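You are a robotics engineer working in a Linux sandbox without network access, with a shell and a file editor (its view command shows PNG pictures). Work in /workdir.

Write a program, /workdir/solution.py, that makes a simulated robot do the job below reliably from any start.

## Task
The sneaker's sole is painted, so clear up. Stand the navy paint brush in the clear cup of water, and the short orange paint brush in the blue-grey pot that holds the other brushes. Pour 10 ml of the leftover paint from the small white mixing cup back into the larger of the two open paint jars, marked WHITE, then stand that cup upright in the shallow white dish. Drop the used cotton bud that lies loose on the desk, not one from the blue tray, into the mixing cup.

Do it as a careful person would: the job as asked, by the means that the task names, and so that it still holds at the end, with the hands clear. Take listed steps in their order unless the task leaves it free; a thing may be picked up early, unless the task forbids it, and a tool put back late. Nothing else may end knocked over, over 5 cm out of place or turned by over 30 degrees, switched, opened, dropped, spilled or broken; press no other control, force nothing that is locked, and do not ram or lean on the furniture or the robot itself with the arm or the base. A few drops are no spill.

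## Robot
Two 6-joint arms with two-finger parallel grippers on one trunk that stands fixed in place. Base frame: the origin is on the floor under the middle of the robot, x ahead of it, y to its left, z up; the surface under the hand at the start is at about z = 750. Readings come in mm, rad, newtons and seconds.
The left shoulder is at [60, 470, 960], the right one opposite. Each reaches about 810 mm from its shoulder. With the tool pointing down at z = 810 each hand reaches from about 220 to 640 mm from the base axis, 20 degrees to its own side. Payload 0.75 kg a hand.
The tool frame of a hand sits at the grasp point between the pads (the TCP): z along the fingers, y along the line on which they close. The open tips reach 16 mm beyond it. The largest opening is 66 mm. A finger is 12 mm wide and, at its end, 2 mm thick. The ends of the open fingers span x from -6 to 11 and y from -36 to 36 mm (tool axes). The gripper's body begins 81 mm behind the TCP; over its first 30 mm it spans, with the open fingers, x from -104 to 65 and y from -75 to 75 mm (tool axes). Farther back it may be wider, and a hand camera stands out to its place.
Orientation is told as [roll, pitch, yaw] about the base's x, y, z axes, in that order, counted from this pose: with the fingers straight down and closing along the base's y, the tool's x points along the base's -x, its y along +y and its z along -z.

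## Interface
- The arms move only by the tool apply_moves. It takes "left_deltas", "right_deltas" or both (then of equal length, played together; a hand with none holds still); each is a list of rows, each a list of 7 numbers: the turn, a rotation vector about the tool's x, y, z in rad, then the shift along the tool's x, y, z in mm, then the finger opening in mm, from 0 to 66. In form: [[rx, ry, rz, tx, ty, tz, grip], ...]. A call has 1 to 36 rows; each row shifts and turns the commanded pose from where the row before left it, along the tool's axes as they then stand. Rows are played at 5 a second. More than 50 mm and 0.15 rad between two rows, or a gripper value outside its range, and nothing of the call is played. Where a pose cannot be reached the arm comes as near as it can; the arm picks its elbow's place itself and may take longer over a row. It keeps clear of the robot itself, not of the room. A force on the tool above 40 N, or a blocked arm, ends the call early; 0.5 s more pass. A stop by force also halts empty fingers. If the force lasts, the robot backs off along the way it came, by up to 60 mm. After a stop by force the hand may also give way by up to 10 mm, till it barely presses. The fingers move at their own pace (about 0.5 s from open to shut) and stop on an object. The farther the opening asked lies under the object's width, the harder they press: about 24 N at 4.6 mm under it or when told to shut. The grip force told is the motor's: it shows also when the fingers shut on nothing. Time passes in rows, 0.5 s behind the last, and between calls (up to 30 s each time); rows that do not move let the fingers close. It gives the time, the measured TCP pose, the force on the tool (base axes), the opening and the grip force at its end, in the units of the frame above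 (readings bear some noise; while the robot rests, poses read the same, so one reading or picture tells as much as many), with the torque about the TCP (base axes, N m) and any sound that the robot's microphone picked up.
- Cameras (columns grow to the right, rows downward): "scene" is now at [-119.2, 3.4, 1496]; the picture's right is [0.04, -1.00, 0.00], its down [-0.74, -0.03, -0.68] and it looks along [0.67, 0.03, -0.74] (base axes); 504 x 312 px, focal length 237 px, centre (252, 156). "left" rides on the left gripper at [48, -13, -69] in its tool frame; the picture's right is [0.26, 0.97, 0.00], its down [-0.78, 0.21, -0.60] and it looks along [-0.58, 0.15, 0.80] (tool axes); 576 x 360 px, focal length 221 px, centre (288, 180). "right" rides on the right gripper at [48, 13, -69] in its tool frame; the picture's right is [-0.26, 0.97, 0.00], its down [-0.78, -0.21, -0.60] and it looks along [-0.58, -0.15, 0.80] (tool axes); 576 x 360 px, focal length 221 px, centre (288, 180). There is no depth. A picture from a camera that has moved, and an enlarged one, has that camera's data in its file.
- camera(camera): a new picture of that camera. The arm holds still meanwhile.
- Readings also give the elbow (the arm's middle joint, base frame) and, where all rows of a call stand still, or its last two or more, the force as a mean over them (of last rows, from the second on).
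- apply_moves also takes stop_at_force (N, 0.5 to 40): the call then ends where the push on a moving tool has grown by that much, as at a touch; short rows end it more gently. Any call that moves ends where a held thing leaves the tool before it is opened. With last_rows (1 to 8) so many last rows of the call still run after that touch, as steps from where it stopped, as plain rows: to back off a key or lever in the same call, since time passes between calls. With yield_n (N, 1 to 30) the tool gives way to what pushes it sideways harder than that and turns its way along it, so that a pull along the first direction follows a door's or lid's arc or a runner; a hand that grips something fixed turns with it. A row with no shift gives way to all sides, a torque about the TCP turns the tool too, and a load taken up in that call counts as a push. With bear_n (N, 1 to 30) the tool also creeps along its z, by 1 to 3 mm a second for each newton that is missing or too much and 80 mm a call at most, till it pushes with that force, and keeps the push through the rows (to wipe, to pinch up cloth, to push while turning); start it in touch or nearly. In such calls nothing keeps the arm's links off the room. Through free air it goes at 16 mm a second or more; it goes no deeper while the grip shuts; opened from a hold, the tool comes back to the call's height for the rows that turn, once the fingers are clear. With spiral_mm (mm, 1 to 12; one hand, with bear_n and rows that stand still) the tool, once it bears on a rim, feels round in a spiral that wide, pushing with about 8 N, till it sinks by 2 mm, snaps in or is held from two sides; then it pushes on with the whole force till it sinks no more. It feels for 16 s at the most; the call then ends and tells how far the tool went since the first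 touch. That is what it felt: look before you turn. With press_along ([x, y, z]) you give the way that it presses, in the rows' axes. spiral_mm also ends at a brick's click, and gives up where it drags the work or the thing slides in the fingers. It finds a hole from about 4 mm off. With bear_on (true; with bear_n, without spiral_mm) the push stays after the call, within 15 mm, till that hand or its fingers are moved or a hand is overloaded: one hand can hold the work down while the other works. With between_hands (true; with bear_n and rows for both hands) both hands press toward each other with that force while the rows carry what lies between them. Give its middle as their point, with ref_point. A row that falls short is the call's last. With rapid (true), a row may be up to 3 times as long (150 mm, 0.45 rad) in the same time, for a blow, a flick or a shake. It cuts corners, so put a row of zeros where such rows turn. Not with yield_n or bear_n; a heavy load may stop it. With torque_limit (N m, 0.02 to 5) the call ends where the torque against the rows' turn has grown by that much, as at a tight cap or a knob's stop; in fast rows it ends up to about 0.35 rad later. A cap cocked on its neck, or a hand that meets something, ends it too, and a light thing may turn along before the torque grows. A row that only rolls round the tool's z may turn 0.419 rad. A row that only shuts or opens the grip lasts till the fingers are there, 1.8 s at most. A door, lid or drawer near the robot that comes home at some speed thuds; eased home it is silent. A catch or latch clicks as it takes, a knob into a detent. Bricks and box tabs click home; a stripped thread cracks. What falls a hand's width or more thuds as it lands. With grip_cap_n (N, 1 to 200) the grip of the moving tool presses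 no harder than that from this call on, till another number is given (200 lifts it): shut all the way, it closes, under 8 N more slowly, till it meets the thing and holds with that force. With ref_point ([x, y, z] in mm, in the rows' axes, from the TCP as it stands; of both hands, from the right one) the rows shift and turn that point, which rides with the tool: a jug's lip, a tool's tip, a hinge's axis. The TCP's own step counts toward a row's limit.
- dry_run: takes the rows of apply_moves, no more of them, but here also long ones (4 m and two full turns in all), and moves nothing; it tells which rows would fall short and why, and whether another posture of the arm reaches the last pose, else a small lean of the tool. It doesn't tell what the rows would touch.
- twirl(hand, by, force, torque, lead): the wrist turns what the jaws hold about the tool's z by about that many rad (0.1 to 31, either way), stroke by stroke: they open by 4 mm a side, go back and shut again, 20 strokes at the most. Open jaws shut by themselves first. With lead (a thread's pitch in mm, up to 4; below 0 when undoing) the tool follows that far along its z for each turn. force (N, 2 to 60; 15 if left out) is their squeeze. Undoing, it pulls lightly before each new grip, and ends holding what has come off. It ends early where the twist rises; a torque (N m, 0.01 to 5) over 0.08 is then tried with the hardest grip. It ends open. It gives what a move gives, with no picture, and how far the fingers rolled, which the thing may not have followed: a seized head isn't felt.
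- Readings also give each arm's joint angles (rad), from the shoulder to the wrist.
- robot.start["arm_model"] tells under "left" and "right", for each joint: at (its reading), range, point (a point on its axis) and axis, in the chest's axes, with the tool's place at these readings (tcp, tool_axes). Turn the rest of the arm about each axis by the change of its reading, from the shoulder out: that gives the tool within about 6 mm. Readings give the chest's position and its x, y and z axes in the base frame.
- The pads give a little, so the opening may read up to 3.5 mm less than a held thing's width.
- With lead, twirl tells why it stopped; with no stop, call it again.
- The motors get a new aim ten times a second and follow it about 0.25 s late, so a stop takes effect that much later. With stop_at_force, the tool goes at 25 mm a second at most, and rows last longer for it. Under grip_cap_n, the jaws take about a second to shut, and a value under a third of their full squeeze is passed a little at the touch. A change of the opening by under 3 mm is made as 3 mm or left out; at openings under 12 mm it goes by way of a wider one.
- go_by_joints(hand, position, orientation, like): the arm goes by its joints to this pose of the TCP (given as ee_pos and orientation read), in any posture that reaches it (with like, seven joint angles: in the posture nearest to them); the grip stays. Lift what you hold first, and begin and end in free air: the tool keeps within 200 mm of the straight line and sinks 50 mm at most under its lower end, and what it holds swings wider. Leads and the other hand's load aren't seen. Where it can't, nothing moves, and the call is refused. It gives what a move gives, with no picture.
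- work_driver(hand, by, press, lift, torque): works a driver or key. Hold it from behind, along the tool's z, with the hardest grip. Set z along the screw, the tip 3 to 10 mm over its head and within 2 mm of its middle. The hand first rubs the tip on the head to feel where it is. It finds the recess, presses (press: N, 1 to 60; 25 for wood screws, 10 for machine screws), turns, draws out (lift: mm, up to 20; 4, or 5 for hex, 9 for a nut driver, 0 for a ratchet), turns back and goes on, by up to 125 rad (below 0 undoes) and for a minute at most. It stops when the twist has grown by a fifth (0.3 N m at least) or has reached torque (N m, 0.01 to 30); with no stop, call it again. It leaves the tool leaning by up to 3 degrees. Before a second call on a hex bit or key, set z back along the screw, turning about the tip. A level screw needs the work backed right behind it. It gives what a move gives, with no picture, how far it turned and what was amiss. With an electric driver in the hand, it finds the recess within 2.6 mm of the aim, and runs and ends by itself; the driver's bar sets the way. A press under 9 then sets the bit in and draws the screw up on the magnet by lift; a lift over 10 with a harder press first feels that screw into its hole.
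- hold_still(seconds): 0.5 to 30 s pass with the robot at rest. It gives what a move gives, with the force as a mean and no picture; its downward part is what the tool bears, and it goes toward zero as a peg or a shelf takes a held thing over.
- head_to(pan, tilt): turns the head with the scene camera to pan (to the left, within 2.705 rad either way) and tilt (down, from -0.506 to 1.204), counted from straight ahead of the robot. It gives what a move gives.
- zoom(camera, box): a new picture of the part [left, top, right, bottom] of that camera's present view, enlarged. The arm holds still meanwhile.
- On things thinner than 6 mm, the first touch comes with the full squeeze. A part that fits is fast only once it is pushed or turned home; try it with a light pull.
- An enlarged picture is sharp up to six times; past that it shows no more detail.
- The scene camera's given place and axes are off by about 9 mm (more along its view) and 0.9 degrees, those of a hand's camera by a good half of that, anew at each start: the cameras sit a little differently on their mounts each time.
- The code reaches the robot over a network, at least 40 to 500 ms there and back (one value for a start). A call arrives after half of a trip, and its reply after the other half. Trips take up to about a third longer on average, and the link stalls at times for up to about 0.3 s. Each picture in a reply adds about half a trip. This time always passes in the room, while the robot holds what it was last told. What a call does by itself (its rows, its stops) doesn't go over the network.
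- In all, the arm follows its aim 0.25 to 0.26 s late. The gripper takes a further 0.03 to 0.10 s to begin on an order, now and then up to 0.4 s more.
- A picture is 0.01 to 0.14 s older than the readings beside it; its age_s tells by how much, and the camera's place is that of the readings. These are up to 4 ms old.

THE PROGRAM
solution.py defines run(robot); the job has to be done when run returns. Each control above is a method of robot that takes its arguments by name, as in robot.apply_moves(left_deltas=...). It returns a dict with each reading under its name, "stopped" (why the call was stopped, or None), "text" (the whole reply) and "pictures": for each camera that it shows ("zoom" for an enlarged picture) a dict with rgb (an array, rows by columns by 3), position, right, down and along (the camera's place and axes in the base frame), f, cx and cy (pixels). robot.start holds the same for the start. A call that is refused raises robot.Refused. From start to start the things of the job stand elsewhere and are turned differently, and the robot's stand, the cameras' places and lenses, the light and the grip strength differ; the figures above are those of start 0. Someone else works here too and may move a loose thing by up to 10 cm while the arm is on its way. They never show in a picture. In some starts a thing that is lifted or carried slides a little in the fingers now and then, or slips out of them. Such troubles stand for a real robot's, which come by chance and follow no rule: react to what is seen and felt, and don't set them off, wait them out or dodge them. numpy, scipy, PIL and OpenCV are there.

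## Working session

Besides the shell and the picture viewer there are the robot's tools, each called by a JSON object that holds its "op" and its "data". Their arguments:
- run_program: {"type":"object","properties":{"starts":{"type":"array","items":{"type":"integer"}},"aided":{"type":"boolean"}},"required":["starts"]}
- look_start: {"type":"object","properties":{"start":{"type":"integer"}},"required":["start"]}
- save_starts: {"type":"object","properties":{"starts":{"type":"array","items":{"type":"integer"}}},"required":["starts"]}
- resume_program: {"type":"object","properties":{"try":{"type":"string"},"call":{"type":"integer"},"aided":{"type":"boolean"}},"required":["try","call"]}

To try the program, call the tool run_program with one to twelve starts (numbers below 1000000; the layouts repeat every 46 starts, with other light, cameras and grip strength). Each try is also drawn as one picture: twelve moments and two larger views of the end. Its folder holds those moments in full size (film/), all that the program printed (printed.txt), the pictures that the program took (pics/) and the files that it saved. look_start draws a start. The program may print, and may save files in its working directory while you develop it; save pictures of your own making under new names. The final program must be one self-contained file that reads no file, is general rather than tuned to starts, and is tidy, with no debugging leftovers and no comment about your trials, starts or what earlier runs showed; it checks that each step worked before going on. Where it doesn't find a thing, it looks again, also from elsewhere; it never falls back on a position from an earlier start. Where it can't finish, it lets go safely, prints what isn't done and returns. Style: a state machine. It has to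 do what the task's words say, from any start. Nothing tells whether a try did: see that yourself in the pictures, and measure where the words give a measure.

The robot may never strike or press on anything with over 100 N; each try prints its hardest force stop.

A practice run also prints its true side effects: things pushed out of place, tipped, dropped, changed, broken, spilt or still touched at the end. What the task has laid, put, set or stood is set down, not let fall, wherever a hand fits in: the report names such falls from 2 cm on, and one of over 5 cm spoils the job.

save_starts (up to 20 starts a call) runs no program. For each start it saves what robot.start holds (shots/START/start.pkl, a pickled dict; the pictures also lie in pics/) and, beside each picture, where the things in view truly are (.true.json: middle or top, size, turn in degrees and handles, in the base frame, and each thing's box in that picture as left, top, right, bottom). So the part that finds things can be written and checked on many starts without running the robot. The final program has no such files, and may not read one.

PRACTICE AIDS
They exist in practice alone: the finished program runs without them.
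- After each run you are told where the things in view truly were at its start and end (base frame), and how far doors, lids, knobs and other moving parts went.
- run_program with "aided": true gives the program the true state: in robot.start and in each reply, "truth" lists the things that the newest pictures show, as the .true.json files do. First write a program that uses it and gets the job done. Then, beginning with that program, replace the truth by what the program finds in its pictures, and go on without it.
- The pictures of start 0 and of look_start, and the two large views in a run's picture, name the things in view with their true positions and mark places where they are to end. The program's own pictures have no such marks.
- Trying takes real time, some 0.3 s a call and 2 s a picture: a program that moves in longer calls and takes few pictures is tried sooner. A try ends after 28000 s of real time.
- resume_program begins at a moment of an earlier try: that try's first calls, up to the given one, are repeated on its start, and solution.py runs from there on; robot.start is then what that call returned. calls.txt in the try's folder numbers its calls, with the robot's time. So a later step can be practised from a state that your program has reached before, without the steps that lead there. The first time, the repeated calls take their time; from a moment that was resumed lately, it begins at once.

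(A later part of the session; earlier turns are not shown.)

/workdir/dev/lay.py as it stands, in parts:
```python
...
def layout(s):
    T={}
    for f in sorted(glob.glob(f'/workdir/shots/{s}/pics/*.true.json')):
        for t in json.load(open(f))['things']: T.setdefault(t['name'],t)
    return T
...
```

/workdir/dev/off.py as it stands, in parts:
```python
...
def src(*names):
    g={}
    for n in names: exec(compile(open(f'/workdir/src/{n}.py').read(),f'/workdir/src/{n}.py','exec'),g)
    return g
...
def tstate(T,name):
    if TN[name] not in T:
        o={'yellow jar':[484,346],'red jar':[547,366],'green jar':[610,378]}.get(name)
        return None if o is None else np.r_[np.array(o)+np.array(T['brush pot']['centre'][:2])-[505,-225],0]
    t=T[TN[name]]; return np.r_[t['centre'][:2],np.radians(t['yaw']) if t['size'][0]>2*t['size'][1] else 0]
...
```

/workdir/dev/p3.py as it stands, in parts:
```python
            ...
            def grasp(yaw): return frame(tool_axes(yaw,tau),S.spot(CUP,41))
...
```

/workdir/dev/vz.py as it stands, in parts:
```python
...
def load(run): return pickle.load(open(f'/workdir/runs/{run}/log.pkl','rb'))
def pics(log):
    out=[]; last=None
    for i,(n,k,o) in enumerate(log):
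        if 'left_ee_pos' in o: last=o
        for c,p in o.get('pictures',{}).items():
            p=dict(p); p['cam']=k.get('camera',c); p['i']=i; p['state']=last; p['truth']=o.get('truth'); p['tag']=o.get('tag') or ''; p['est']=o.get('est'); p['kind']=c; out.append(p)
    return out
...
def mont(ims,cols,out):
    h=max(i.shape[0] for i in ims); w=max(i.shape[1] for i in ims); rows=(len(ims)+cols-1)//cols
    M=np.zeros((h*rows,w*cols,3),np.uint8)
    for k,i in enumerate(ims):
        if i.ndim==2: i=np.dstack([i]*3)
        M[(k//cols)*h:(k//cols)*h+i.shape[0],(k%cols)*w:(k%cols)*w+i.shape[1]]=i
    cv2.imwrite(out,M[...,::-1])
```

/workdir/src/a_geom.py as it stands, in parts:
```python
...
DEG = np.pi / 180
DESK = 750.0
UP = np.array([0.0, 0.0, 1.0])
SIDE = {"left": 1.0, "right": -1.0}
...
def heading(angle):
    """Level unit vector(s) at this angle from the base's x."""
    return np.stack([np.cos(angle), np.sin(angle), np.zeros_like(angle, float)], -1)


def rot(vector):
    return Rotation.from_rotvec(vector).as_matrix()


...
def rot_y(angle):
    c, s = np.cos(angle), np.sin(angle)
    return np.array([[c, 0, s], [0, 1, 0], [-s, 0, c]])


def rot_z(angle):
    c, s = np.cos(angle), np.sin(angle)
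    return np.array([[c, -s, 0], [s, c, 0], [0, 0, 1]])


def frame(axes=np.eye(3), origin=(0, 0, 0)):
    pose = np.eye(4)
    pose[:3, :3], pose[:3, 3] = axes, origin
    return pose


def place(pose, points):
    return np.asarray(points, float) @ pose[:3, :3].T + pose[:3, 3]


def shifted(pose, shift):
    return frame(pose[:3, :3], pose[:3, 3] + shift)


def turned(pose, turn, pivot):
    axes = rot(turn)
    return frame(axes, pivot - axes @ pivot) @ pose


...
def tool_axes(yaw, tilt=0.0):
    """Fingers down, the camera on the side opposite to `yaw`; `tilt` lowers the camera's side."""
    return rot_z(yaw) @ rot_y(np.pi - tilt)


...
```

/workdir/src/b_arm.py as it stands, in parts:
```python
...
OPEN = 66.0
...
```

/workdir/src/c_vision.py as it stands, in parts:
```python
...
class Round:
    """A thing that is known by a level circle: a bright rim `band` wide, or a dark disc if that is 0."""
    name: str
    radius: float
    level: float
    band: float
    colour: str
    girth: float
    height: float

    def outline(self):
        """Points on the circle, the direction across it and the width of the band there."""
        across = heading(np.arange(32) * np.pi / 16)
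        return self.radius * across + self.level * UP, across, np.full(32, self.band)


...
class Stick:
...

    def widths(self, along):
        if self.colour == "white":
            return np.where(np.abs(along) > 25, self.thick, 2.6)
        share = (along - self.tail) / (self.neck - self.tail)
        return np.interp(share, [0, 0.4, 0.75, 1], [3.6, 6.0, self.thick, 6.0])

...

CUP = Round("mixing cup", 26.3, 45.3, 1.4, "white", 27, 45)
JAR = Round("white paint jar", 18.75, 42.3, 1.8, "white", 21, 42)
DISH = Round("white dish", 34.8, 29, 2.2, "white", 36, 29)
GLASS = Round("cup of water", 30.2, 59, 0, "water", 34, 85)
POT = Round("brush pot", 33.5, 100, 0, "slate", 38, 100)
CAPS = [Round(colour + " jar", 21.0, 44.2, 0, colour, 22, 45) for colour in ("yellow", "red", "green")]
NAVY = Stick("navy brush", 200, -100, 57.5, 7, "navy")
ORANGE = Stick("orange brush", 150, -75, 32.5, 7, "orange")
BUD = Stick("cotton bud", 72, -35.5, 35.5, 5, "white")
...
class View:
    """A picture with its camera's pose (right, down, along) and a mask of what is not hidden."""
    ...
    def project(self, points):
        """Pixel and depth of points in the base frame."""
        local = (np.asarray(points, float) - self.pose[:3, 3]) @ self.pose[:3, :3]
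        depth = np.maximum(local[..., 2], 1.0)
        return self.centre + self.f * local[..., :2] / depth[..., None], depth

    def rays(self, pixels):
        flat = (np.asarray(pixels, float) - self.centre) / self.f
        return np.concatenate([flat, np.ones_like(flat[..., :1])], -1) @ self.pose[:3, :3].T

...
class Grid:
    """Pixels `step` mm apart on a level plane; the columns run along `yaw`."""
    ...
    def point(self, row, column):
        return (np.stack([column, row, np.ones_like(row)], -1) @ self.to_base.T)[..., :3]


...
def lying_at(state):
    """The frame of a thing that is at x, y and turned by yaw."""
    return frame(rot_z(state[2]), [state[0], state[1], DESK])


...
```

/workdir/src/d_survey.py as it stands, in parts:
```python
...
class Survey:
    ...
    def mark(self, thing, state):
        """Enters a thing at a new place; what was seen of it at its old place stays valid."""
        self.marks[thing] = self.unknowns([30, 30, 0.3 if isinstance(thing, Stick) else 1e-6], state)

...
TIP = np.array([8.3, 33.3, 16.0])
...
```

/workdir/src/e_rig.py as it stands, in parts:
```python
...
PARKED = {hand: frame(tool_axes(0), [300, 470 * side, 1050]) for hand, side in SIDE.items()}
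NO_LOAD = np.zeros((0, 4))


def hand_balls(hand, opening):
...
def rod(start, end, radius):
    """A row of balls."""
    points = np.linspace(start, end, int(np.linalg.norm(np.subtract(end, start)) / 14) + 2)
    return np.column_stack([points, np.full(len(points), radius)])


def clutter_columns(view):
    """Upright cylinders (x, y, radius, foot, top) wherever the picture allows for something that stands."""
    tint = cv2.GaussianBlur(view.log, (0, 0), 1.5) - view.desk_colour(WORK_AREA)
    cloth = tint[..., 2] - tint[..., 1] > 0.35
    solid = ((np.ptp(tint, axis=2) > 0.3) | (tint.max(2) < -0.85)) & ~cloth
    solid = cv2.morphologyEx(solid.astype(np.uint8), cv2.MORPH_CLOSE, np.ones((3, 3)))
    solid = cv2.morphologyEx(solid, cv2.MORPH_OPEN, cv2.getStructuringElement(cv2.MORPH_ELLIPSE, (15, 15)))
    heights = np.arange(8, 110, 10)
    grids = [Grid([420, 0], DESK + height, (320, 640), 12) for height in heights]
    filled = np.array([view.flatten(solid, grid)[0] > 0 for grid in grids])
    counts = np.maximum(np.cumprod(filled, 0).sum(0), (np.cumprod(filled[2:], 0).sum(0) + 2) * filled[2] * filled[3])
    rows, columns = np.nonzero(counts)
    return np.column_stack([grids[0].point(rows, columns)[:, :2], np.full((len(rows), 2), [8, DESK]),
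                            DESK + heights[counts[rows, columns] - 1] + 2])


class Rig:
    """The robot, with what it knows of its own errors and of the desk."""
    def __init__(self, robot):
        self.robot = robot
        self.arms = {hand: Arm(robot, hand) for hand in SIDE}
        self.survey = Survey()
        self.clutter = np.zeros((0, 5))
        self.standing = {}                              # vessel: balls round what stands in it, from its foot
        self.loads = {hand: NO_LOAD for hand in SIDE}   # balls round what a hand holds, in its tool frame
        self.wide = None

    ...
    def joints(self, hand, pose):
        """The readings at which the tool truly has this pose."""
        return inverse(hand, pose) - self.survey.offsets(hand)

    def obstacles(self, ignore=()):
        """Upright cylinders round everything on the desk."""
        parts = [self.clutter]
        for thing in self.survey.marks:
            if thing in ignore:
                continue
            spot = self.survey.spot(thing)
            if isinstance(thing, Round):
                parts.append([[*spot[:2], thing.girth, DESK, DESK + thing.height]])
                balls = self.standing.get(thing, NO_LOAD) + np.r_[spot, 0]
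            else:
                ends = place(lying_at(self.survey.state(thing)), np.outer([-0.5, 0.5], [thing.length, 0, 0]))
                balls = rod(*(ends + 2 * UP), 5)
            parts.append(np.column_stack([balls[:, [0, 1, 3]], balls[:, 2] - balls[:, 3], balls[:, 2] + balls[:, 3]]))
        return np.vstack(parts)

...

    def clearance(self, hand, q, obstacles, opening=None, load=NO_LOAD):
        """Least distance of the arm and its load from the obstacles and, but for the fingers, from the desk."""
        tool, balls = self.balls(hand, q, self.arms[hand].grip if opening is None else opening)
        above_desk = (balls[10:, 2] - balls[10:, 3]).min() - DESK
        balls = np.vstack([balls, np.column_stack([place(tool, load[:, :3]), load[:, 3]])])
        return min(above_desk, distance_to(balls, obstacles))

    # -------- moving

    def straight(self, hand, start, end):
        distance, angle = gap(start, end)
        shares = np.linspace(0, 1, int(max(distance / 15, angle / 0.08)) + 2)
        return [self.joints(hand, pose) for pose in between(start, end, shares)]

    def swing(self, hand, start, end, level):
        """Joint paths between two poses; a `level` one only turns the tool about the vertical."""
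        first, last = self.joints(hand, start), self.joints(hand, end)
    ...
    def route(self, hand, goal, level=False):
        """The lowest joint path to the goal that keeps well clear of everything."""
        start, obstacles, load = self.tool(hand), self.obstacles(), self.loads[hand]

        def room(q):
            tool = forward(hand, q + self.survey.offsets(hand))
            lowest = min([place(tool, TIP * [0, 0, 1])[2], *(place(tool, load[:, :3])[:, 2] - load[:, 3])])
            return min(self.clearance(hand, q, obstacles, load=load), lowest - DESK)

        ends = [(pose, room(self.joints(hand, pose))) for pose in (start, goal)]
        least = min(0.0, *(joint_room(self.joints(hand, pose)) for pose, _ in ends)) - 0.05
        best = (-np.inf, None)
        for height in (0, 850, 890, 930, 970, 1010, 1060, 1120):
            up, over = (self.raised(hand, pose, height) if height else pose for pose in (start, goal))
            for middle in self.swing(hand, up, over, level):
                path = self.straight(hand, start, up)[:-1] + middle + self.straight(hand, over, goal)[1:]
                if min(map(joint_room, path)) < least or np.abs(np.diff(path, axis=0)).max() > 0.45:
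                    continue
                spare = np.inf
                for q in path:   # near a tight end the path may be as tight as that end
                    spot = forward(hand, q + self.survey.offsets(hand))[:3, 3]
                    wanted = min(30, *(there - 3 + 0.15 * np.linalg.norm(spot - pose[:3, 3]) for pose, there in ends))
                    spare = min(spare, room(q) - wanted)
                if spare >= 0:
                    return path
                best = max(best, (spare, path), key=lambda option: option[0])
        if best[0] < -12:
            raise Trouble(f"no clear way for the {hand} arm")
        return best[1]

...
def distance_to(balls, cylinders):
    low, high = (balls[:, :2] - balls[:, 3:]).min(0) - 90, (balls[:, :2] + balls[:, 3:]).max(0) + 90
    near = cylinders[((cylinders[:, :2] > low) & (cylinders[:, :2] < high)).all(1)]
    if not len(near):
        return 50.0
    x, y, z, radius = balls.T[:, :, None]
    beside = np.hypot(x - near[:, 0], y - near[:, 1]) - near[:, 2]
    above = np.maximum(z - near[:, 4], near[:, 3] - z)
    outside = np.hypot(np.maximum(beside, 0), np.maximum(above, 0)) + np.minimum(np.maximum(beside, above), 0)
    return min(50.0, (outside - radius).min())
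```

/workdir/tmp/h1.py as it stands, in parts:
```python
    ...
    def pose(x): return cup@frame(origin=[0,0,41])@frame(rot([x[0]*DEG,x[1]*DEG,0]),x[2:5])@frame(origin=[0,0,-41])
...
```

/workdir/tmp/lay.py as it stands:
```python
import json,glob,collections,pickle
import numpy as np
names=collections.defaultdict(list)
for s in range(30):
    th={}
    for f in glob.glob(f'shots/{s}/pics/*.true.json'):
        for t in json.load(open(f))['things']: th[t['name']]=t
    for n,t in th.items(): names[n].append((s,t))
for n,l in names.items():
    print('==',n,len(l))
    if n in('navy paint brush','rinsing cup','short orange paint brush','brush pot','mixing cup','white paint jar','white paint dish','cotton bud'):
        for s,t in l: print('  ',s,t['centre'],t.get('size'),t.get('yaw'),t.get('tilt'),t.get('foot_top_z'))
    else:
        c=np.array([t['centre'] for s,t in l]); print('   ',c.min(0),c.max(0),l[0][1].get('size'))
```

View /workdir/tmp/a.png

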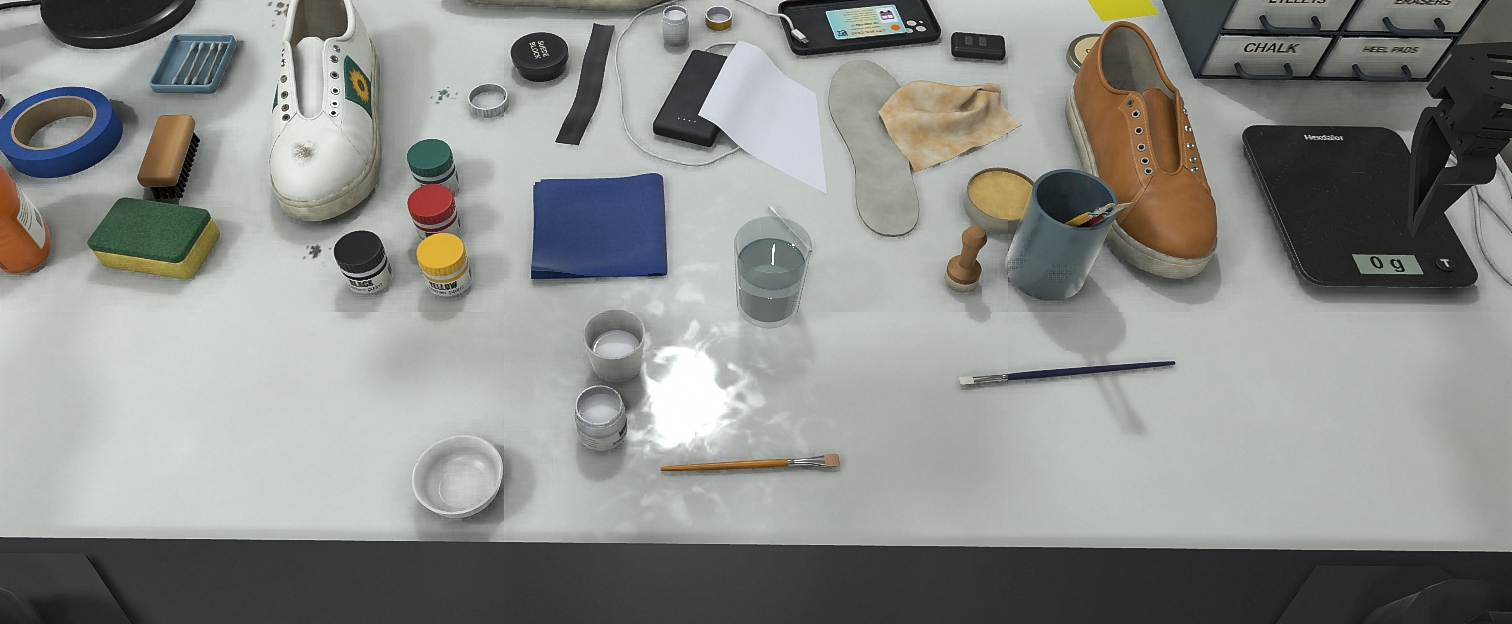

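```bash
cd /workdir && python - <<'E'
s=open('src/c_vision.py').read()
s=s.replace('''    girth: float
    height: float

    def outline(self):''','''    girth: float
    height: float
    bore: tuple = ()   # heights and inner radii, from the floor to the rim

    def inner_radius(self, height):
        return np.interp(height, *zip(*self.bore))

    def outline(self):''')
s=s.replace('''CUP = Round("mixing cup", 26.3, 45.3, 1.4, "white", 27, 45)
JAR = Round("white paint jar", 18.75, 42.3, 1.8, "white", 21, 42)
DISH = Round("white dish", 34.8, 29, 2.2, "white", 36, 29)
GLASS = Round("cup of water", 30.2, 59, 0, "water", 34, 85)
POT = Round("brush pot", 33.5, 100, 0, "slate", 38, 100)
''','''CUP = Round("mixing cup", 26.3, 45.3, 1.4, "white", 27, 45.3, ((2, 19.6), (21.3, 21.7), (45.3, 25.7)))
JAR = Round("white paint jar", 18.75, 42.3, 1.8, "white", 21, 42.3, ((29, 19.9), (32.3, 18.3), (42.3, 18.1)))
DISH = Round("white dish", 34.8, 29, 2.2, "white", 36, 29, ((7.5, 20), (29, 33.7)))
CUP_IN_DISH = Round("cup in the dish", 26.3, 52.8, 1.4, "white", 27, 52.8, ((9.5, 19.6), (28.8, 21.7), (52.8, 25.7)))
GLASS = Round("cup of water", 30.2, 59, 0, "water", 34, 85, ((5, 26), (85, 32.3)))
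POT = Round("brush pot", 33.5, 100, 0, "slate", 38, 100, ((5, 31), (100, 33.5)))
''')
s=s.replace('''    def widths(self, along):
        if self.colour''','''    def axis(self, along):
        return np.multiply.outer(along, [1.0, 0, 0]) + UP * self.thick / 2

    def widths(self, along):
        if self.colour''')
open('src/c_vision.py','w').write(s)

s=open('src/e_rig.py').read()
s=s.replace('''def clutter_columns(view):''','''def body(thing, pose):
    """Balls that cover a stick or the mixing cup."""
    if isinstance(thing, Stick):
        return rod(*place(pose, thing.axis([-thing.length / 2, thing.length / 2])), 4)
    return rod(*place(pose, [22 * UP, 30 * UP]), thing.girth)


def clutter_columns(view):''')
s=s.replace('''        self.loads = {hand: NO_LOAD for hand in SIDE}   # balls round what a hand holds, in its tool frame
''','''        self.held = {}                                  # hand: a thing and its pose in the tool frame
''')
s=s.replace('''    def obstacles(self, ignore=()):''','''    def load(self, hand):
        return body(*self.held[hand]) if hand in self.held else NO_LOAD

    def obstacles(self, ignore=()):''')
s=s.replace('''                ends = place(lying_at(self.survey.state(thing)), np.outer([-0.5, 0.5], [thing.length, 0, 0]))
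                balls = rod(*(ends + 2 * UP), 5)
''','''                balls = body(thing, lying_at(self.survey.state(thing)))
''')
s=s.replace("self.loads[hand]","self.load(hand)")
s=s.replace('''    # -------- moving
''','''    def strain(self, hand, poses, obstacles, opening, load=NO_LOAD):
        """A cost for how near these poses come to obstacles and to the joints' ends; infinite if too near."""
        path = [self.joints(hand, pose) for pose in poses]
        room = min(map(joint_room, path))
        if room < 0.02 or np.abs(np.diff(path, axis=0)).max(initial=0) > 1.5:
            return np.inf
        clear = min(self.clearance(hand, q, obstacles, opening, load) for q in path)
        return np.inf if clear < 3 else 2 * max(0, 1 - room / 0.35) ** 2 + 5 * max(0, 1 - clear / 28) ** 2

    # -------- moving
''')
open('src/e_rig.py','w').write(s)
E
cat > src/f_plan.py <<'E'
# ---------------------------------------------------------------------------- planning

@dataclass(frozen=True)
class Chore:
    """A thing and the vessel that it goes into."""
    words: str
    thing: object
    vessel: Round
    ends: tuple = (1,)     # the end of a stick that may go down: 1 its head, -1 its tail
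    grip: float = 0.0      # from that end to where the fingers take it
    hover: float = 0.0     # from that end to the vessel's floor as they let go
    lean: float = 0.0


CHORES = [
    Chore("stand the navy brush in the cup of water", NAVY, GLASS, (1,), 135, 4, 24 * DEG),
    Chore("stand the orange brush in the brush pot", ORANGE, POT, (-1,), 113, 7, 16 * DEG),
    Chore("stand the mixing cup in the dish", CUP, DISH),
    Chore("drop the cotton bud into the mixing cup", BUD, CUP_IN_DISH, (1, -1), 50, 14, 20 * DEG),
]
AJAR = 30.0        # the opening round a stick
APPROACH = 45.0    # the height above a grasp from which the thing gets a last look
READY = 35 * DEG   # a tilt of the cup at which no paint runs out
COMPASS = np.arange(0, 360, 15) * DEG


@dataclass
class Grasp:
    hand: str
    tool: np.ndarray    # the pose at which the fingers close
    hold: np.ndarray    # the thing's pose in the tool frame from then on
    end: int = 1


def cheapest(options, surcharge):
    """Of pairs (cost, option), the one whose cost and surcharge are least; (inf, None) if none will do."""
    best = (np.inf, None)
    for cost, option in sorted(options, key=lambda pair: pair[0]):
        if cost >= best[0]:
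            break
        total = cost + surcharge(option)
        if total < best[0]:
            best = (total, option)
    return best


def opening_for(thing):
    return AJAR if isinstance(thing, Stick) else OPEN


def stick_grasp(hand, chore, state, end, tilt, skew):
    """Fingertips on the desk, pointing to the stick's lower end; closing, they turn it by `skew`."""
    thing, yaw = chore.thing, state[2] + (end < 0) * np.pi
    along = end * (thing.length / 2 - chore.grip)
    spot = place(lying_at(state), [along, 0, 0])
    axes = tool_axes(yaw + skew, tilt)
    tool = frame(axes, spot - axes @ [1.4 + 6.9 * np.sign(tilt), 0, TIP[2]])
    return Grasp(hand, tool, np.linalg.inv(tool) @ turned(lying_at(state), skew * UP, spot), end)


def cup_grasp(hand, state, yaw, tilt, base=0.0):
    """Fingers on both sides just under the rim; the cup's own x is where they point."""
    cup = shifted(lying_at([*state[:2], yaw]), base * UP)
    tool = frame(tool_axes(yaw, tilt), cup[:3, 3] + 41 * UP)
    return Grasp(hand, tool, np.linalg.inv(tool) @ cup)


def leaning(thing, end, foot, azimuth, lean, roll=0.0):
    """The pose of a stick that stands on one end at `foot`, its top toward `azimuth`."""
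    axes = rot_z(azimuth) @ rot_y(lean) @ rot_z(roll) @ rot_y(end * np.pi / 2)
    return frame(axes, foot - axes @ thing.axis(end * thing.length / 2))


def tipped(vessel, spot, yaw, tilt, back=0.0):
    """The pose of the cup with its lip just over a vessel, or `back` from it, tilted toward `yaw`."""
    above = np.clip(25 * np.tan(np.clip(85 * DEG - tilt, 0, 1.4)) + 8, 12, 56)
    lip = spot + (vessel.height + above) * UP - (3 + back) * heading(yaw)
    axes = rot_z(yaw) @ rot_y(tilt)
    return frame(axes, lip - axes @ [CUP.radius, 0, CUP.height])


class Planner:
    """Chooses grasps and the poses in which to deliver a thing; each choice comes with its cost."""

    def __init__(self, rig):
        self.rig = rig

    def grasps(self, hand, chore):
        """All grasps that the arm can take, as (cost, Grasp)."""
        rig, thing = self.rig, chore.thing
        state, obstacles = rig.survey.state(thing), rig.obstacles([thing])
        if isinstance(thing, Stick):
            skews = np.arange(-60, 61, 10) if thing is BUD else np.arange(-20, 21, 10)
            options = [(abs(tilt - 20) / 40 + (skew / 30) ** 2 + 1.5 * (way > 0),
                        stick_grasp(hand, chore, state, end, tilt * DEG, (skew + way) * DEG))
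                       for end in chore.ends for tilt in range(-30, 41, 10) for skew in skews for way in (0,)]
        else:
            options = [(abs(tilt - 28) / 12, cup_grasp(hand, state, yaw, tilt * DEG))
                       for tilt in (20, 28, 36) for yaw in COMPASS]
        options = [(cost + rig.strain(hand, [grasp.tool, shifted(grasp.tool, APPROACH * UP)], obstacles,
                                      opening_for(thing)), grasp) for cost, grasp in options]
        return [pair for pair in options if pair[0] < np.inf]

    def whole(self, hands, chore, pouring):
        """The grasp with which the chore is done most easily."""
        known = {}

        def delivery(grasp):
            key = grasp.hand, grasp.end, round(grasp.hold[2, 2], 2)
            if key not in known and isinstance(chore.thing, Stick):
                known[key] = self.insertion(grasp.hand, chore, grasp.hold, grasp.end)[0]
            elif key not in known:
                known[key] = self.setting(grasp.hand, grasp.hold)[0] + (pouring and self.pour(grasp.hand, grasp.hold)[0])
            return known[key]

        return cheapest([pair for hand in hands for pair in self.grasps(hand, chore)], delivery)

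    def ways_in(self, chore):
        """Straight ways for a stick into the vessel, as (cost, (foot, azimuth, lean)), the foot from its middle."""
        rig, vessel = self.rig, chore.vessel
        floor, spot = vessel.bore[0][0], rig.survey.spot(vessel)
        others = rig.standing.get(vessel, NO_LOAD)
        work = np.array([rig.survey.spot(thing) for thing in (POT, CUP, JAR, BUD) if thing in rig.survey.marks])
        ways = []
        for azimuth, lean, aside in itertools.product(COMPASS, chore.lean + np.array([-12, -6, 0, 6]) * DEG,
                                                      (0, -20, 20) if len(others) else (0,)):
            rising = heading(azimuth) * np.tan(lean) + UP
            foot = floor * UP + aside * heading(azimuth + np.pi / 2) - heading(azimuth) * (
                np.tan(lean) * (vessel.height - floor) - vessel.bore[-1][1] + vessel.bore[0][1]) / 2
            shaft = foot + np.outer(np.linspace(0, 1.5 * (vessel.height - floor), 16), rising)
            free = (vessel.inner_radius(shaft[:11, 2]) - np.hypot(*shaft[:11, :2].T)).min()
            if len(others):
                free = min(free, (np.linalg.norm(shaft[:, None] - others[:, :3], axis=2) - others[:, 3]).min())
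            if free > 6:
                cost = abs(lean - chore.lean) / (15 * DEG) + 3 * max(0, 1 - free / 14)
                if chore.thing is NAVY:   # its long handle is not to hang over later work
                    top = spot + 85 * heading(azimuth)
                    cost += 6 * (np.clip(1 - np.linalg.norm(work - top, axis=1) / 200, 0, 1) ** 2).sum()
                ways.append((cost, (foot + chore.hover * rising, azimuth, lean)))
        return ways

    def insertion(self, hand, chore, hold, end):
        """Tool poses with the stick's end just over the vessel, and just over its floor."""
        rig, vessel, unhold = self.rig, chore.vessel, np.linalg.inv(hold)
        spot, obstacles, options = rig.survey.spot(vessel), rig.obstacles([chore.thing]), []
        for cost, (foot, azimuth, lean) in self.ways_in(chore):
            lift = (vessel.height + 18 - foot[2]) * (heading(azimuth) * np.tan(lean) + UP)
            for roll in COMPASS:
                tool = leaning(chore.thing, end, spot + foot, azimuth, lean, roll) @ unhold
                options.append((cost + 1.5 * (1 + tool[2, 2]), [shifted(tool, lift), tool]))
        return cheapest(options, lambda poses: rig.strain(hand, poses, obstacles, AJAR))

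    def pour(self, hand, hold):
        """The direction in which to tip the cup over the jar."""
        rig, unhold = self.rig, np.linalg.inv(hold)
        spot, around, others = rig.survey.spot(JAR), rig.obstacles([CUP]), rig.obstacles([CUP, JAR])

        def strain(yaw):
            poses = [tipped(JAR, spot, yaw, tilt, back) @ unhold for tilt, back in
                     ((0, 40), (READY, 40), (READY, 0), (60 * DEG, 0), (84 * DEG, 0))]
            return rig.strain(hand, poses, around, 54) + rig.strain(hand, poses, others, 54, body(CUP, hold))

        return cheapest([(0, yaw) for yaw in COMPASS], strain)

    def setting(self, hand, hold):
        """The direction that the cup is to face as it is stood in the dish."""
        rig, unhold = self.rig, np.linalg.inv(hold)
        spot, around, others = rig.survey.spot(DISH), rig.obstacles([CUP]), rig.obstacles([CUP, DISH])

        def strain(yaw):
            poses = [tipped(DISH, spot, yaw, 25 * DEG, 55) @ unhold,
                     *(frame(rot_z(yaw), spot + height * UP) @ unhold for height in (50, DISH.bore[0][0] + 8))]
            return rig.strain(hand, poses, around, OPEN) + rig.strain(hand, poses, others, OPEN, body(CUP, hold))

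        return cheapest([(0, yaw) for yaw in COMPASS], strain)


E
cat > dev/fake.py <<'E'
from off import *
import lay,time
G=src('a_geom','b_arm','c_vision','d_survey','e_rig','f_plan'); globals().update(G)
_C=None
def fake(s):
    global _C
    T=lay.layout(s)
    class R: start=pickle.load(open('/workdir/shots/0/start.pkl','rb'))
    rig=Rig(R())
    if _C is None:
        v=View(pickle.load(open('/workdir/tmp/head1.pkl','rb'))); _C=clutter_columns(v)
    C=_C.copy(); d=np.array(T['brush pot']['centre'][:2])-[505,-325]; C[C[:,0]>260,:2]+=d; 
    for th in [CUP,JAR,DISH,GLASS,POT,*CAPS,NAVY,ORANGE,BUD]:
        st=tstate(T,th.name)
        if st is not None: rig.survey.mark(th,st)
    C=C[np.hypot(*(C[:,:2]-rig.survey.state(POT)[:2]).T)>50]; rig.clutter=C
    rig.standing[POT]=np.vstack([rod([28,y,5],[-70,y,168],4) for y in(-7,6)])
    return rig
E
cat > tmp/pl.py <<'E'
from fake import *
for s in eval(sys.argv[1]):
    rig=fake(s); P=Planner(rig); S=rig.survey; o=f'{s:2d}'; t0=time.time()
    for ch in CHORES:
        if ch.thing not in S.marks: continue
        c,g=P.whole(SIDE,ch,True)
        if g is None:
            o+=f' | {ch.thing.name[:4]} NONE '+' '.join(h[0]+'%.1f'%min([c for c,_ in P.grasps(h,ch)],default=99) for h in SIDE)
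        else:
            gc=[c for c,x in P.grasps(g.hand,ch) if np.allclose(x.tool,g.tool)][0]
            o+=f' | {ch.thing.name[:4]} {g.hand[0]} {gc:.1f}+{c-gc:.1f} t{np.arcsin(-g.tool[2,0])/DEG:.0f}'
            if isinstance(ch.thing,Stick):
                tool=P.insertion(g.hand,ch,g.hold,g.end)[1][1]; up=-g.end*(tool@g.hold)[:3,0]; az=np.arctan2(up[1],up[0])
                o+=f' az{az/DEG:.0f} l{np.arccos(up[2])/DEG:.0f} z{np.arccos(-tool[2,2])/DEG:.0f}'
                if ch.thing is NAVY: rig.standing[GLASS]=rod(-25*heading(az)+5*UP,87*heading(az)+171*UP,5)
        del S.marks[ch.thing]
        if ch.thing is CUP: S.mark(CUP_IN_DISH,S.state(DISH))
    print(o,' %.0fs'%(time.time()-t0),flush=True)
E
(./py tmp/pl.py 'range(0,15)' > tmp/o1.txt 2>&1 & ./py tmp/pl.py 'range(15,30)' > tmp/o2.txt 2>&1; wait); cat tmp/o1.txt tmp/o2.txt
```

```text
 0 | navy r 0.4+1.4 t30 az-45 l18 z48 | oran r 1.2+5.9 t0 az-0 l16 z79 | mixi l 0.0+1.9 t28 | cott l 3.3+1.8 t40 az75 l20 z30  16s
 1 | navy r 0.7+1.1 t40 az-150 l18 z48 | oran r 1.0+2.8 t40 az-15 l10 z42 | mixi l 0.1+1.9 t28 | cott r 3.0+3.5 t40 az90 l8 z42  12s
 2 | navy r 0.8+2.5 t-10 az-30 l24 z77 | oran r 0.6+6.9 t0 az45 l16 z75 | mixi l 0.0+1.9 t28 | cott l 1.7+1.8 t40 az75 l20 z30  9s
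 3 | navy r 1.0+2.0 t0 az-30 l24 z67 | oran r 1.8+3.9 t20 az-0 l10 z63 | mixi l 0.7+3.5 t36 | cott l 1.6+1.8 t40 az150 l20 z30  12s
 4 | navy r 2.1+1.7 t20 az-120 l18 z66 | oran r 1.9+2.9 t40 az-15 l16 z34 | mixi l 0.7+3.0 t36 | cott NONE l99.0 r99.0  8s
 5 | navy r 0.9+0.8 t30 az-15 l18 z43 | oran r 2.1+5.9 t0 az-0 l16 z79 | mixi l 0.7+7.5 t20 | cott l 0.1+2.8 t20 az45 l20 z50  22s
 6 | navy r 0.2+0.8 t30 az0 l18 z42 | oran r 3.2+5.4 t0 az-0 l16 z79 | mixi l 0.0+6.1 t28  6s
 7 | navy r 3.5+1.6 t0 az-15 l24 z66 | oran NONE l99.0 r99.0 | mixi l 0.1+3.4 t28 | cott l 0.4+2.8 t20 az105 l20 z50  20s
 8 | navy r 1.4+1.9 t0 az-30 l18 z73 | oran NONE l99.0 r99.0 | mixi l 2.3+2.0 t28 | cott l 4.5+1.8 t40 az75 l20 z30  6s
 9 | navy r 1.5+2.7 t-10 az-15 l24 z76 | oran r 0.5+3.9 t20 az-0 l10 z63 | mixi l 3.4+10.8 t28 | cott l 1.3+1.8 t40 az75 l20 z30  22s
10 | navy r 0.1+1.7 t20 az-15 l18 z52 | oran r 0.8+5.2 t0 az-0 l16 z79 | mixi l 0.4+2.2 t28 | cott r 0.7+2.7 t30 az90 l20 z40  8s
11 | navy r 0.2+2.2 t30 az-75 l18 z62 | oran NONE l0.5 r0.6 | mixi l 0.7+4.1 t36 | cott l 1.8+1.8 t40 az30 l20 z30  13s
12 | navy r 0.3+1.3 t30 az-165 l18 z52 | oran r 2.1+2.8 t40 az-15 l10 z42 | mixi l 3.0+5.5 t28 | cott NONE l99.0 r99.0  8s
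13 | navy r 0.2+1.8 t30 az-165 l24 z45 | oran r 2.0+3.5 t30 az15 l10 z53 | mixi l 0.3+2.0 t28 | cott r 2.2+2.0 t40 az90 l20 z30  15s
14 | navy NONE l99.0 r99.0 | oran r 1.4+2.8 t40 az-15 l10 z42 | mixi l 0.0+2.0 t28 | cott l 2.4+1.8 t40 az45 l20 z30  17s
15 | navy r 0.7+1.1 t20 az0 l18 z52 | oran r 1.6+5.2 t0 az-0 l16 z79 | mixi l 0.7+6.9 t20 | cott l 2.6+1.8 t40 az90 l20 z30  14s
16 | navy r 3.4+2.1 t-10 az-15 l24 z76 | oran r 0.8+3.3 t30 az0 l10 z53 | mixi l 0.3+2.1 t28 | cott l 1.3+2.3 t30 az90 l20 z40  22s
17 | navy r 1.0+1.4 t30 az-45 l18 z48 | oran r 1.1+2.8 t40 az-15 l10 z42 | mixi l 0.0+1.9 t28 | cott l 2.8+1.8 t40 az-150 l20 z30  16s
18 | navy r 1.6+1.0 t20 az15 l18 z53 | oran NONE l0.4 r2.8 | mixi l 0.7+11.7 t20  4s
19 | navy r 0.7+1.7 t20 az-45 l18 z58 | oran r 0.5+5.9 t0 az-0 l16 z79 | mixi l 0.0+1.9 t28 | cott NONE l5.9 r99.0  8s
20 | navy r 0.4+1.7 t30 az-45 l18 z52 | oran NONE l99.0 r1.2 | mixi l 0.0+2.5 t28 | cott l 0.7+2.8 t20 az60 l20 z50  15s
21 | navy r 0.2+0.9 t30 az165 l18 z45 | oran r 1.9+2.8 t40 az-15 l10 z42 | mixi l 0.8+4.1 t20 | cott l 1.7+1.8 t40 az180 l20 z30  15s
22 | navy r 0.8+2.0 t-10 az-30 l24 z77 | oran r 0.7+3.8 t20 az-15 l10 z63 | mixi l 1.4+1.9 t28 | cott l 3.6+1.8 t40 az-120 l20 z30  14s
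23 | navy NONE l99.0 r99.0 | oran r 0.0+3.8 t20 az-15 l10 z63 | mixi l 0.0+3.6 t28 | cott l 6.8+1.8 t40 az150 l20 z30  13s
24 | navy r 1.4+1.6 t0 az15 l18 z74 | oran r 0.5+4.5 t10 az15 l10 z75 | mixi l 0.7+5.7 t36  8s
25 | navy l 0.2+1.0 t20 az-0 l18 z52 | oran r 1.8+4.1 t20 az45 l16 z55 | mixi l 0.0+1.9 t28  6s
26 | navy r 0.2+1.0 t30 az180 l18 z48 | oran NONE l99.0 r99.0 | mixi l 0.0+4.8 t28 | cott l 0.8+2.3 t30 az45 l20 z40  11s
27 | navy r 0.0+1.1 t20 az180 l24 z50 | oran NONE l0.9 r1.4 | mixi l 0.0+3.5 t28 | cott l 0.6+1.8 t40 az-135 l20 z30  24s
28 | navy r 1.3+2.5 t0 az-15 l24 z69 | oran r 0.1+4.1 t20 az-0 l10 z63 | mixi l 0.9+5.7 t36 | cott l 1.4+1.8 t40 az150 l20 z30  26s
29 | navy r 0.2+1.0 t20 az15 l18 z53 | oran r 5.7+5.2 t0 az-0 l16 z79 | mixi l 0.1+1.9 t28  5s
```

```bash
cd /workdir && cat > tmp/t.py <<'E'
from off import *
G=src('a_geom','b_arm','c_vision','d_survey','e_rig'); globals().update(G)
# head ray that grazes the platform edge
for s in range(6):
    v=View(pickle.load(open(f'tmp/head{s}.pkl','rb'))); g=v.rgb.mean(2); o=[]
    for u in (300,750,1100):
        col=g[:,u-5:u+5].mean(1); r=np.flatnonzero(col>120).max()+1; d=v.rays([u,r]); o.append((v.pose[:3,3]+d*(750-v.pose[2,3])/d[2])[:2])
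    print(s,v.pose[:3,3],np.array(o).ravel())
ims=[]
for run in('007_start0','008_start1','008_start2'):
  for p in pics(load(run)):
    if p['est'] and p['kind']=='left' and p['tag'][:4] in('held','pour'):
        v=View(p); v.pose=p['est'][0]
        if v.pose[0,2]<-.5 and v.pose[2,2]>-.6:
            im=cv2.resize(p['rgb'],None,fx=1.5,fy=1.5)
            for z,c in((750,(255,0,0)),(790,(0,255,0)),(830,(255,255,0)),(870,(0,255,255))):
                x=212-(z-750)*.445; P=np.column_stack([np.full(60,x),np.linspace(-600,600,60),np.full(60,z)]); u,d=v.project(P)
                for a in u[d>20]*1.5:
                    if abs(a).max()<3000: cv2.circle(im,tuple(a.astype(int)),2,c,-1)
            ims.append(im)
print(len(ims)); mont([ims[0],ims[-1]],2,'tmp/a.png')
E
./py tmp/t.py
```

```text
0 [-140.76    8.02 1492.86] [ 219.49  369.98  217.75  -15.26  216.09 -313.92]
1 [-123.89    0.27 1493.11] [ 217.31  324.72  215.64  -34.88  213.55 -316.69]
2 [-120.12   -3.59 1474.45] [ 217.83  408.94  217.34  -20.28  217.18 -351.13]
3 [-129.48    0.41 1485.54] [ 217.09  347.81  214.    -22.19  212.79 -308.22]
4 [-120.21   -2.75 1493.67] [ 217.82  365.66  219.4   -14.63  220.41 -307.01]
5 [-127.52   -5.79 1489.29] [ 217.49  339.75  217.77  -30.09  217.   -316.71]
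1
```

View /workdir/tmp/a.png

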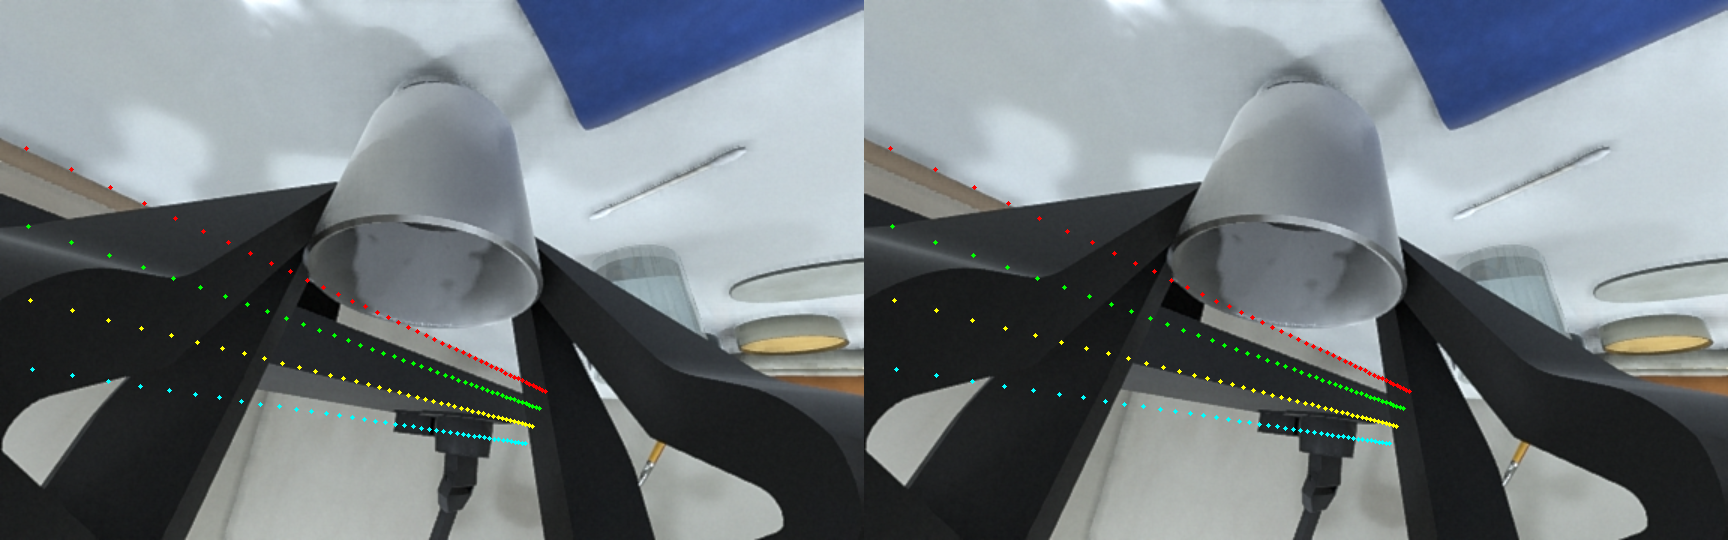

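```bash
cd /workdir && python - <<'E'
s=open('src/e_rig.py').read()
s=s.replace('''NO_LOAD = np.zeros((0, 4))
''','''NO_LOAD = np.zeros((0, 4))
PLATFORM = np.array([[182 - 1e5, 0, 1e5, 0, 832]])   # the slab that the arms stand on, as a huge cylinder
''')
s=s.replace("Grid([420, 0], DESK + height, (320, 640), 12)","Grid([492, 0], DESK + height, (253, 640), 12)")
s=s.replace("parts = [self.clutter]","parts = [PLATFORM, self.clutter]")
s=s.replace('''    low, high = (balls[:, :2] - balls[:, 3:]).min(0) - 90, (balls[:, :2] + balls[:, 3:]).max(0) + 90
    near = cylinders[((cylinders[:, :2] > low) & (cylinders[:, :2] < high)).all(1)]
''','''    low, high = (balls[:, :2] - balls[:, 3:]).min(0) - 50, (balls[:, :2] + balls[:, 3:]).max(0) + 50
    near = cylinders[((cylinders[:, :2] + cylinders[:, 2:3] > low) & (cylinders[:, :2] - cylinders[:, 2:3] < high)).all(1)]
''')
open('src/e_rig.py','w').write(s)
s=open('src/f_plan.py').read()
a=s.index('def stick_grasp'); b=s.index('def cup_grasp')
s=s[:a]+'''def stick_grasp(hand, chore, state, end, about, tilt, skew, bank):
    """Fingertips on the desk, pointing to the stick's lower end or, turned `about`, away from it.

    As they close they turn the stick by `skew`; `bank` tips the hand sideways.
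    """
    yaw = state[2] + (end < 0) * np.pi + about + skew
    spot = place(lying_at(state), [end * (chore.thing.length / 2 - chore.grip), 0, 0])
    axes = rot(bank * heading(yaw)) @ tool_axes(yaw, tilt)
    tool = frame(axes, spot - axes @ [1.4 + 6.9 * np.sign(tilt), 0, TIP[2]])
    stick = turned(turned(lying_at(state), skew * UP, spot), bank * heading(yaw), spot)
    return Grasp(hand, tool, np.linalg.inv(tool) @ stick, end)


'''+s[b:]
a=s.index('    def grasps('); b=s.index('    def ways_in')
s=s[:a]+'''    def grasp(self, hands, chore, onward):
        """The grasp that costs least together with what `onward` asks for going on from it."""
        rig, thing, known = self.rig, chore.thing, {}
        state, obstacles = rig.survey.state(thing), rig.obstacles([thing])
        if isinstance(thing, Stick):
            skews = range(-60, 61, 10) if thing is BUD else (-15, 0, 15)
            options = [(abs(abs(tilt) - 20) / 40 + (skew / 35) ** 2 + (bank / 10) ** 2 + about / 360,
                        stick_grasp(hand, chore, state, end, *DEG * np.array([about, tilt, skew, bank])))
                       for hand, end, about, tilt, skew, bank in itertools.product(
                           hands, chore.ends, (0, 180), (-30, -20, -10, 0, 10, 20, 30, 40, 45), skews, range(-20, 21, 10))]
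        else:
            options = [(abs(tilt - 28) / 12, cup_grasp(hand, state, yaw, tilt * DEG))
                       for hand, tilt, yaw in itertools.product(hands, (20, 28, 36), COMPASS)]

        def surcharge(grasp):
            cost = rig.strain(grasp.hand, [grasp.tool, shifted(grasp.tool, APPROACH * UP)], obstacles, opening_for(thing))
            key = grasp.hand, grasp.end, *grasp.hold[:3, 0].round(2)
            if cost < np.inf and key not in known:
                known[key] = onward(grasp)
            return cost + known.get(key, 0)

        return cheapest(options, surcharge)

'''+s[b:]
s=s.replace("AJAR = 30.0        # the opening round a stick","AJAR = 24.0        # the opening round a stick")
open('src/f_plan.py','w').write(s)
s=open('tmp/pl.py').read()
s=s.replace("c,g=P.whole(SIDE,ch,True)","on=(lambda g:P.insertion(g.hand,ch,g.hold,g.end)[0]) if ch.thing is not CUP else (lambda g:P.setting(g.hand,g.hold)[0]+P.pour(g.hand,g.hold)[0]); c,g=P.grasp(SIDE,ch,on)")
s=s.replace("min([c for c,_ in P.grasps(h,ch)],default=99)","P.grasp([h],ch,lambda g:0)[0]").replace("gc=[c for c,x in P.grasps(g.hand,ch) if np.allclose(x.tool,g.tool)][0]","gc=c-on(g)")
s=s.replace("t{np.arcsin(-g.tool[2,0])/DEG:.0f}'","t{np.arcsin(-g.tool[2,0])/DEG:.0f}b{np.arcsin(g.tool[2,1])/DEG:.0f}{\"B\" if g.hold[0,0]*g.end>0 else \"A\"}'")
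open('tmp/pl.py','w').write(s)
s=open('dev/fake.py').read()
s=s.replace("C[C[:,0]>260,:2]+=d;","C[:,:2]+=d;")
open('dev/fake.py','w').write(s)
E
(./py tmp/pl.py 'range(0,15)' > tmp/o1.txt 2>&1 & ./py tmp/pl.py 'range(15,30)' > tmp/o2.txt 2>&1; wait); cat tmp/o1.txt tmp/o2.txt | sed 's/navy //;s/oran //;s/mixi //;s/cott //'
```

```text
 0 | r 0.5+1.2 t40b0A az-150 l18 z52 | r 2.0+5.5 t10b0A az45 l16 z65 | l -0.0+1.9 t28b0A | l 2.7+1.6 t45b0A az105 l20 z25  44s
 1 | r 0.8+1.1 t40b0A az-150 l18 z48 | r 1.0+2.7 t40b0A az-15 l10 z42 | l 0.1+1.9 t28b0A | r 2.5+3.5 t40b0A az120 l8 z43  27s
 2 | r 0.3+2.5 t-10b0A az-30 l24 z77 | r 1.0+5.1 t10b0A az45 l16 z65 | l 0.0+1.9 t28b0A | l 1.6+1.8 t40b0A az75 l20 z30  26s
 3 | r 1.0+1.7 t10b0A az-30 l18 z63 | r 1.3+4.2 t-20b0B az-45 l16 z55 | l 0.7+3.0 t36b0A | l 1.6+1.8 t40b0A az60 l20 z30  27s
 4 | r 1.6+1.7 t20b0A az-120 l18 z66 | r 1.7+2.9 t39b10A az-15 l16 z34 | l 0.7+3.0 t36b0A | NONE linf r10.6  22s
 5 | r 0.8+0.8 t30b0A az-15 l18 z43 | r 2.4+3.9 t20b10A az-0 l10 z63 | l 0.7+7.5 t20b0A | l 0.6+2.3 t30b0A az45 l20 z40  52s
 6 | r 0.2+0.8 t30b0A az0 l18 z42 | r 3.0+5.4 t0b10A az-0 l16 z79 | l 0.0+2.3 t28b0A  14s
 7 | r 1.9+1.3 t10b-10A az-15 l18 z63 | r 2.6+4.3 t10b-10A az-0 l10 z73 | l 0.1+3.2 t28b0A | l 0.4+2.8 t20b0A az105 l20 z50  47s
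 8 | r 0.5+1.5 t-20b0B az-30 l18 z52 | r 5.6+4.3 t9b-20A az-0 l10 z73 | l 0.2+2.0 t28b0A | l 3.8+1.8 t40b0A az75 l20 z30  28s
 9 | r 0.2+3.1 t-20b0A az-15 l24 z87 | r 0.5+3.8 t20b0A az-0 l10 z63 | l 0.9+8.1 t28b0A | r 1.2+1.9 t40b0A az45 l20 z30  35s
10 | r 0.2+1.7 t20b0A az-15 l18 z52 | r 1.2+4.3 t10b0A az-0 l10 z73 | l 0.4+2.1 t28b0A | r 0.7+2.7 t30b0A az90 l20 z40  25s
11 | r 0.2+2.2 t30b0A az-75 l18 z62 | r 0.7+5.2 t10b0A az45 l16 z65 | l 0.7+4.1 t36b0A | l 1.6+1.6 t45b0A az-105 l20 z25  34s
12 | r 0.3+1.3 t30b0A az-165 l18 z52 | r 2.6+2.7 t39b10A az-15 l10 z42 | l 0.5+2.0 t28b0A | r 5.9+3.8 t45b0A az165 l8 z43  25s
13 | r 0.2+1.8 t30b0A az-165 l24 z45 | r 1.7+2.9 t39b10A az-15 l16 z34 | l 0.0+2.0 t28b0A | r 1.9+2.0 t40b0A az90 l20 z30  25s
14 | r 1.0+4.1 t-20b0A az-30 l24 z87 | r 1.4+2.7 t45b0A az-15 l16 z29 | l 0.0+2.0 t28b0A | l 2.2+1.8 t40b0A az45 l20 z30  25s
15 | r 0.5+1.1 t-20b0B az165 l18 z55 | r 1.9+5.5 t0b0B az-45 l16 z76 | l 0.7+4.5 t20b0A | l 2.4+1.8 t40b0A az75 l20 z30  21s
16 | r 1.0+2.1 t-10b0A az-15 l24 z76 | r 0.2+3.8 t20b0A az-0 l10 z63 | l 0.3+2.1 t28b0A | l 1.5+1.8 t40b0A az75 l20 z30  55s
17 | r 1.0+1.4 t30b0A az-45 l18 z48 | r 0.7+2.7 t40b0A az-15 l10 z42 | l 0.0+1.9 t28b0A | l 2.1+1.6 t45b0A az90 l20 z25  52s
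18 | r 0.8+1.0 t-20b0B az75 l18 z52 | NONE l0.4 r1.7 | l 0.7+11.7 t20b0A  12s
19 | r 0.7+1.7 t20b0A az-45 l18 z58 | r 1.7+3.9 t20b-10A az-0 l10 z63 | l 0.0+1.9 t28b0A | l 3.7+2.8 t20b-10A az60 l20 z50  45s
20 | r 0.4+1.7 t30b0A az-45 l18 z52 | r 2.9+5.1 t-10b-10B az45 l16 z65 | l 0.0+2.5 t28b0A | l 0.6+2.8 t20b0A az60 l20 z50  35s
21 | r 0.2+0.9 t30b0A az165 l18 z45 | r 2.0+2.7 t40b0A az-15 l10 z42 | l 0.7+4.1 t20b0A | l 1.6+1.8 t40b0A az75 l20 z30  26s
22 | r 0.3+2.0 t-10b0A az-30 l24 z77 | r 0.7+3.8 t20b0A az-0 l10 z63 | l 0.1+1.9 t28b0A | l 3.1+1.8 t40b0A az-120 l20 z30  40s
23 | r 2.7+2.3 t10b-10A az-120 l18 z85 | r 1.1+4.1 t20b-10A az45 l16 z55 | l 0.0+3.6 t28b0A | l 5.4+1.8 t39b10A az45 l20 z30  33s
24 | r 1.1+1.6 t0b0B az15 l18 z74 | r 0.6+3.9 t20b0A az15 l10 z65 | l 0.7+5.7 t36b0A  20s
25 | l 0.2+1.0 t20b0A az-0 l18 z52 | r 1.2+4.1 t20b0A az15 l10 z63 | l 0.0+1.9 t28b0A  15s
26 | r 0.2+1.0 t30b0A az180 l18 z48 | r 8.1+6.5 t0b20A az30 l16 z82 | l -0.0+4.8 t28b0A | l 0.8+2.3 t30b0A az30 l20 z40  27s
27 | r 0.0+1.1 t20b0A az180 l24 z50 | r 3.1+6.5 t10b10A az30 l16 z66 | l 0.0+3.5 t28b0A | l 0.6+1.8 t40b0A az-135 l20 z30  47s
28 | r 1.4+2.5 t0b0A az-15 l24 z69 | r 0.5+3.2 t30b0A az-15 l10 z51 | l 0.9+1.9 t36b0A | l 1.3+1.8 t40b0A az60 l20 z30  35s
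29 | r 0.2+1.0 t20b0A az15 l18 z53 | r 2.5+4.9 t-10b-10B az45 l16 z65 | l 0.1+1.9 t28b0A  12s
```

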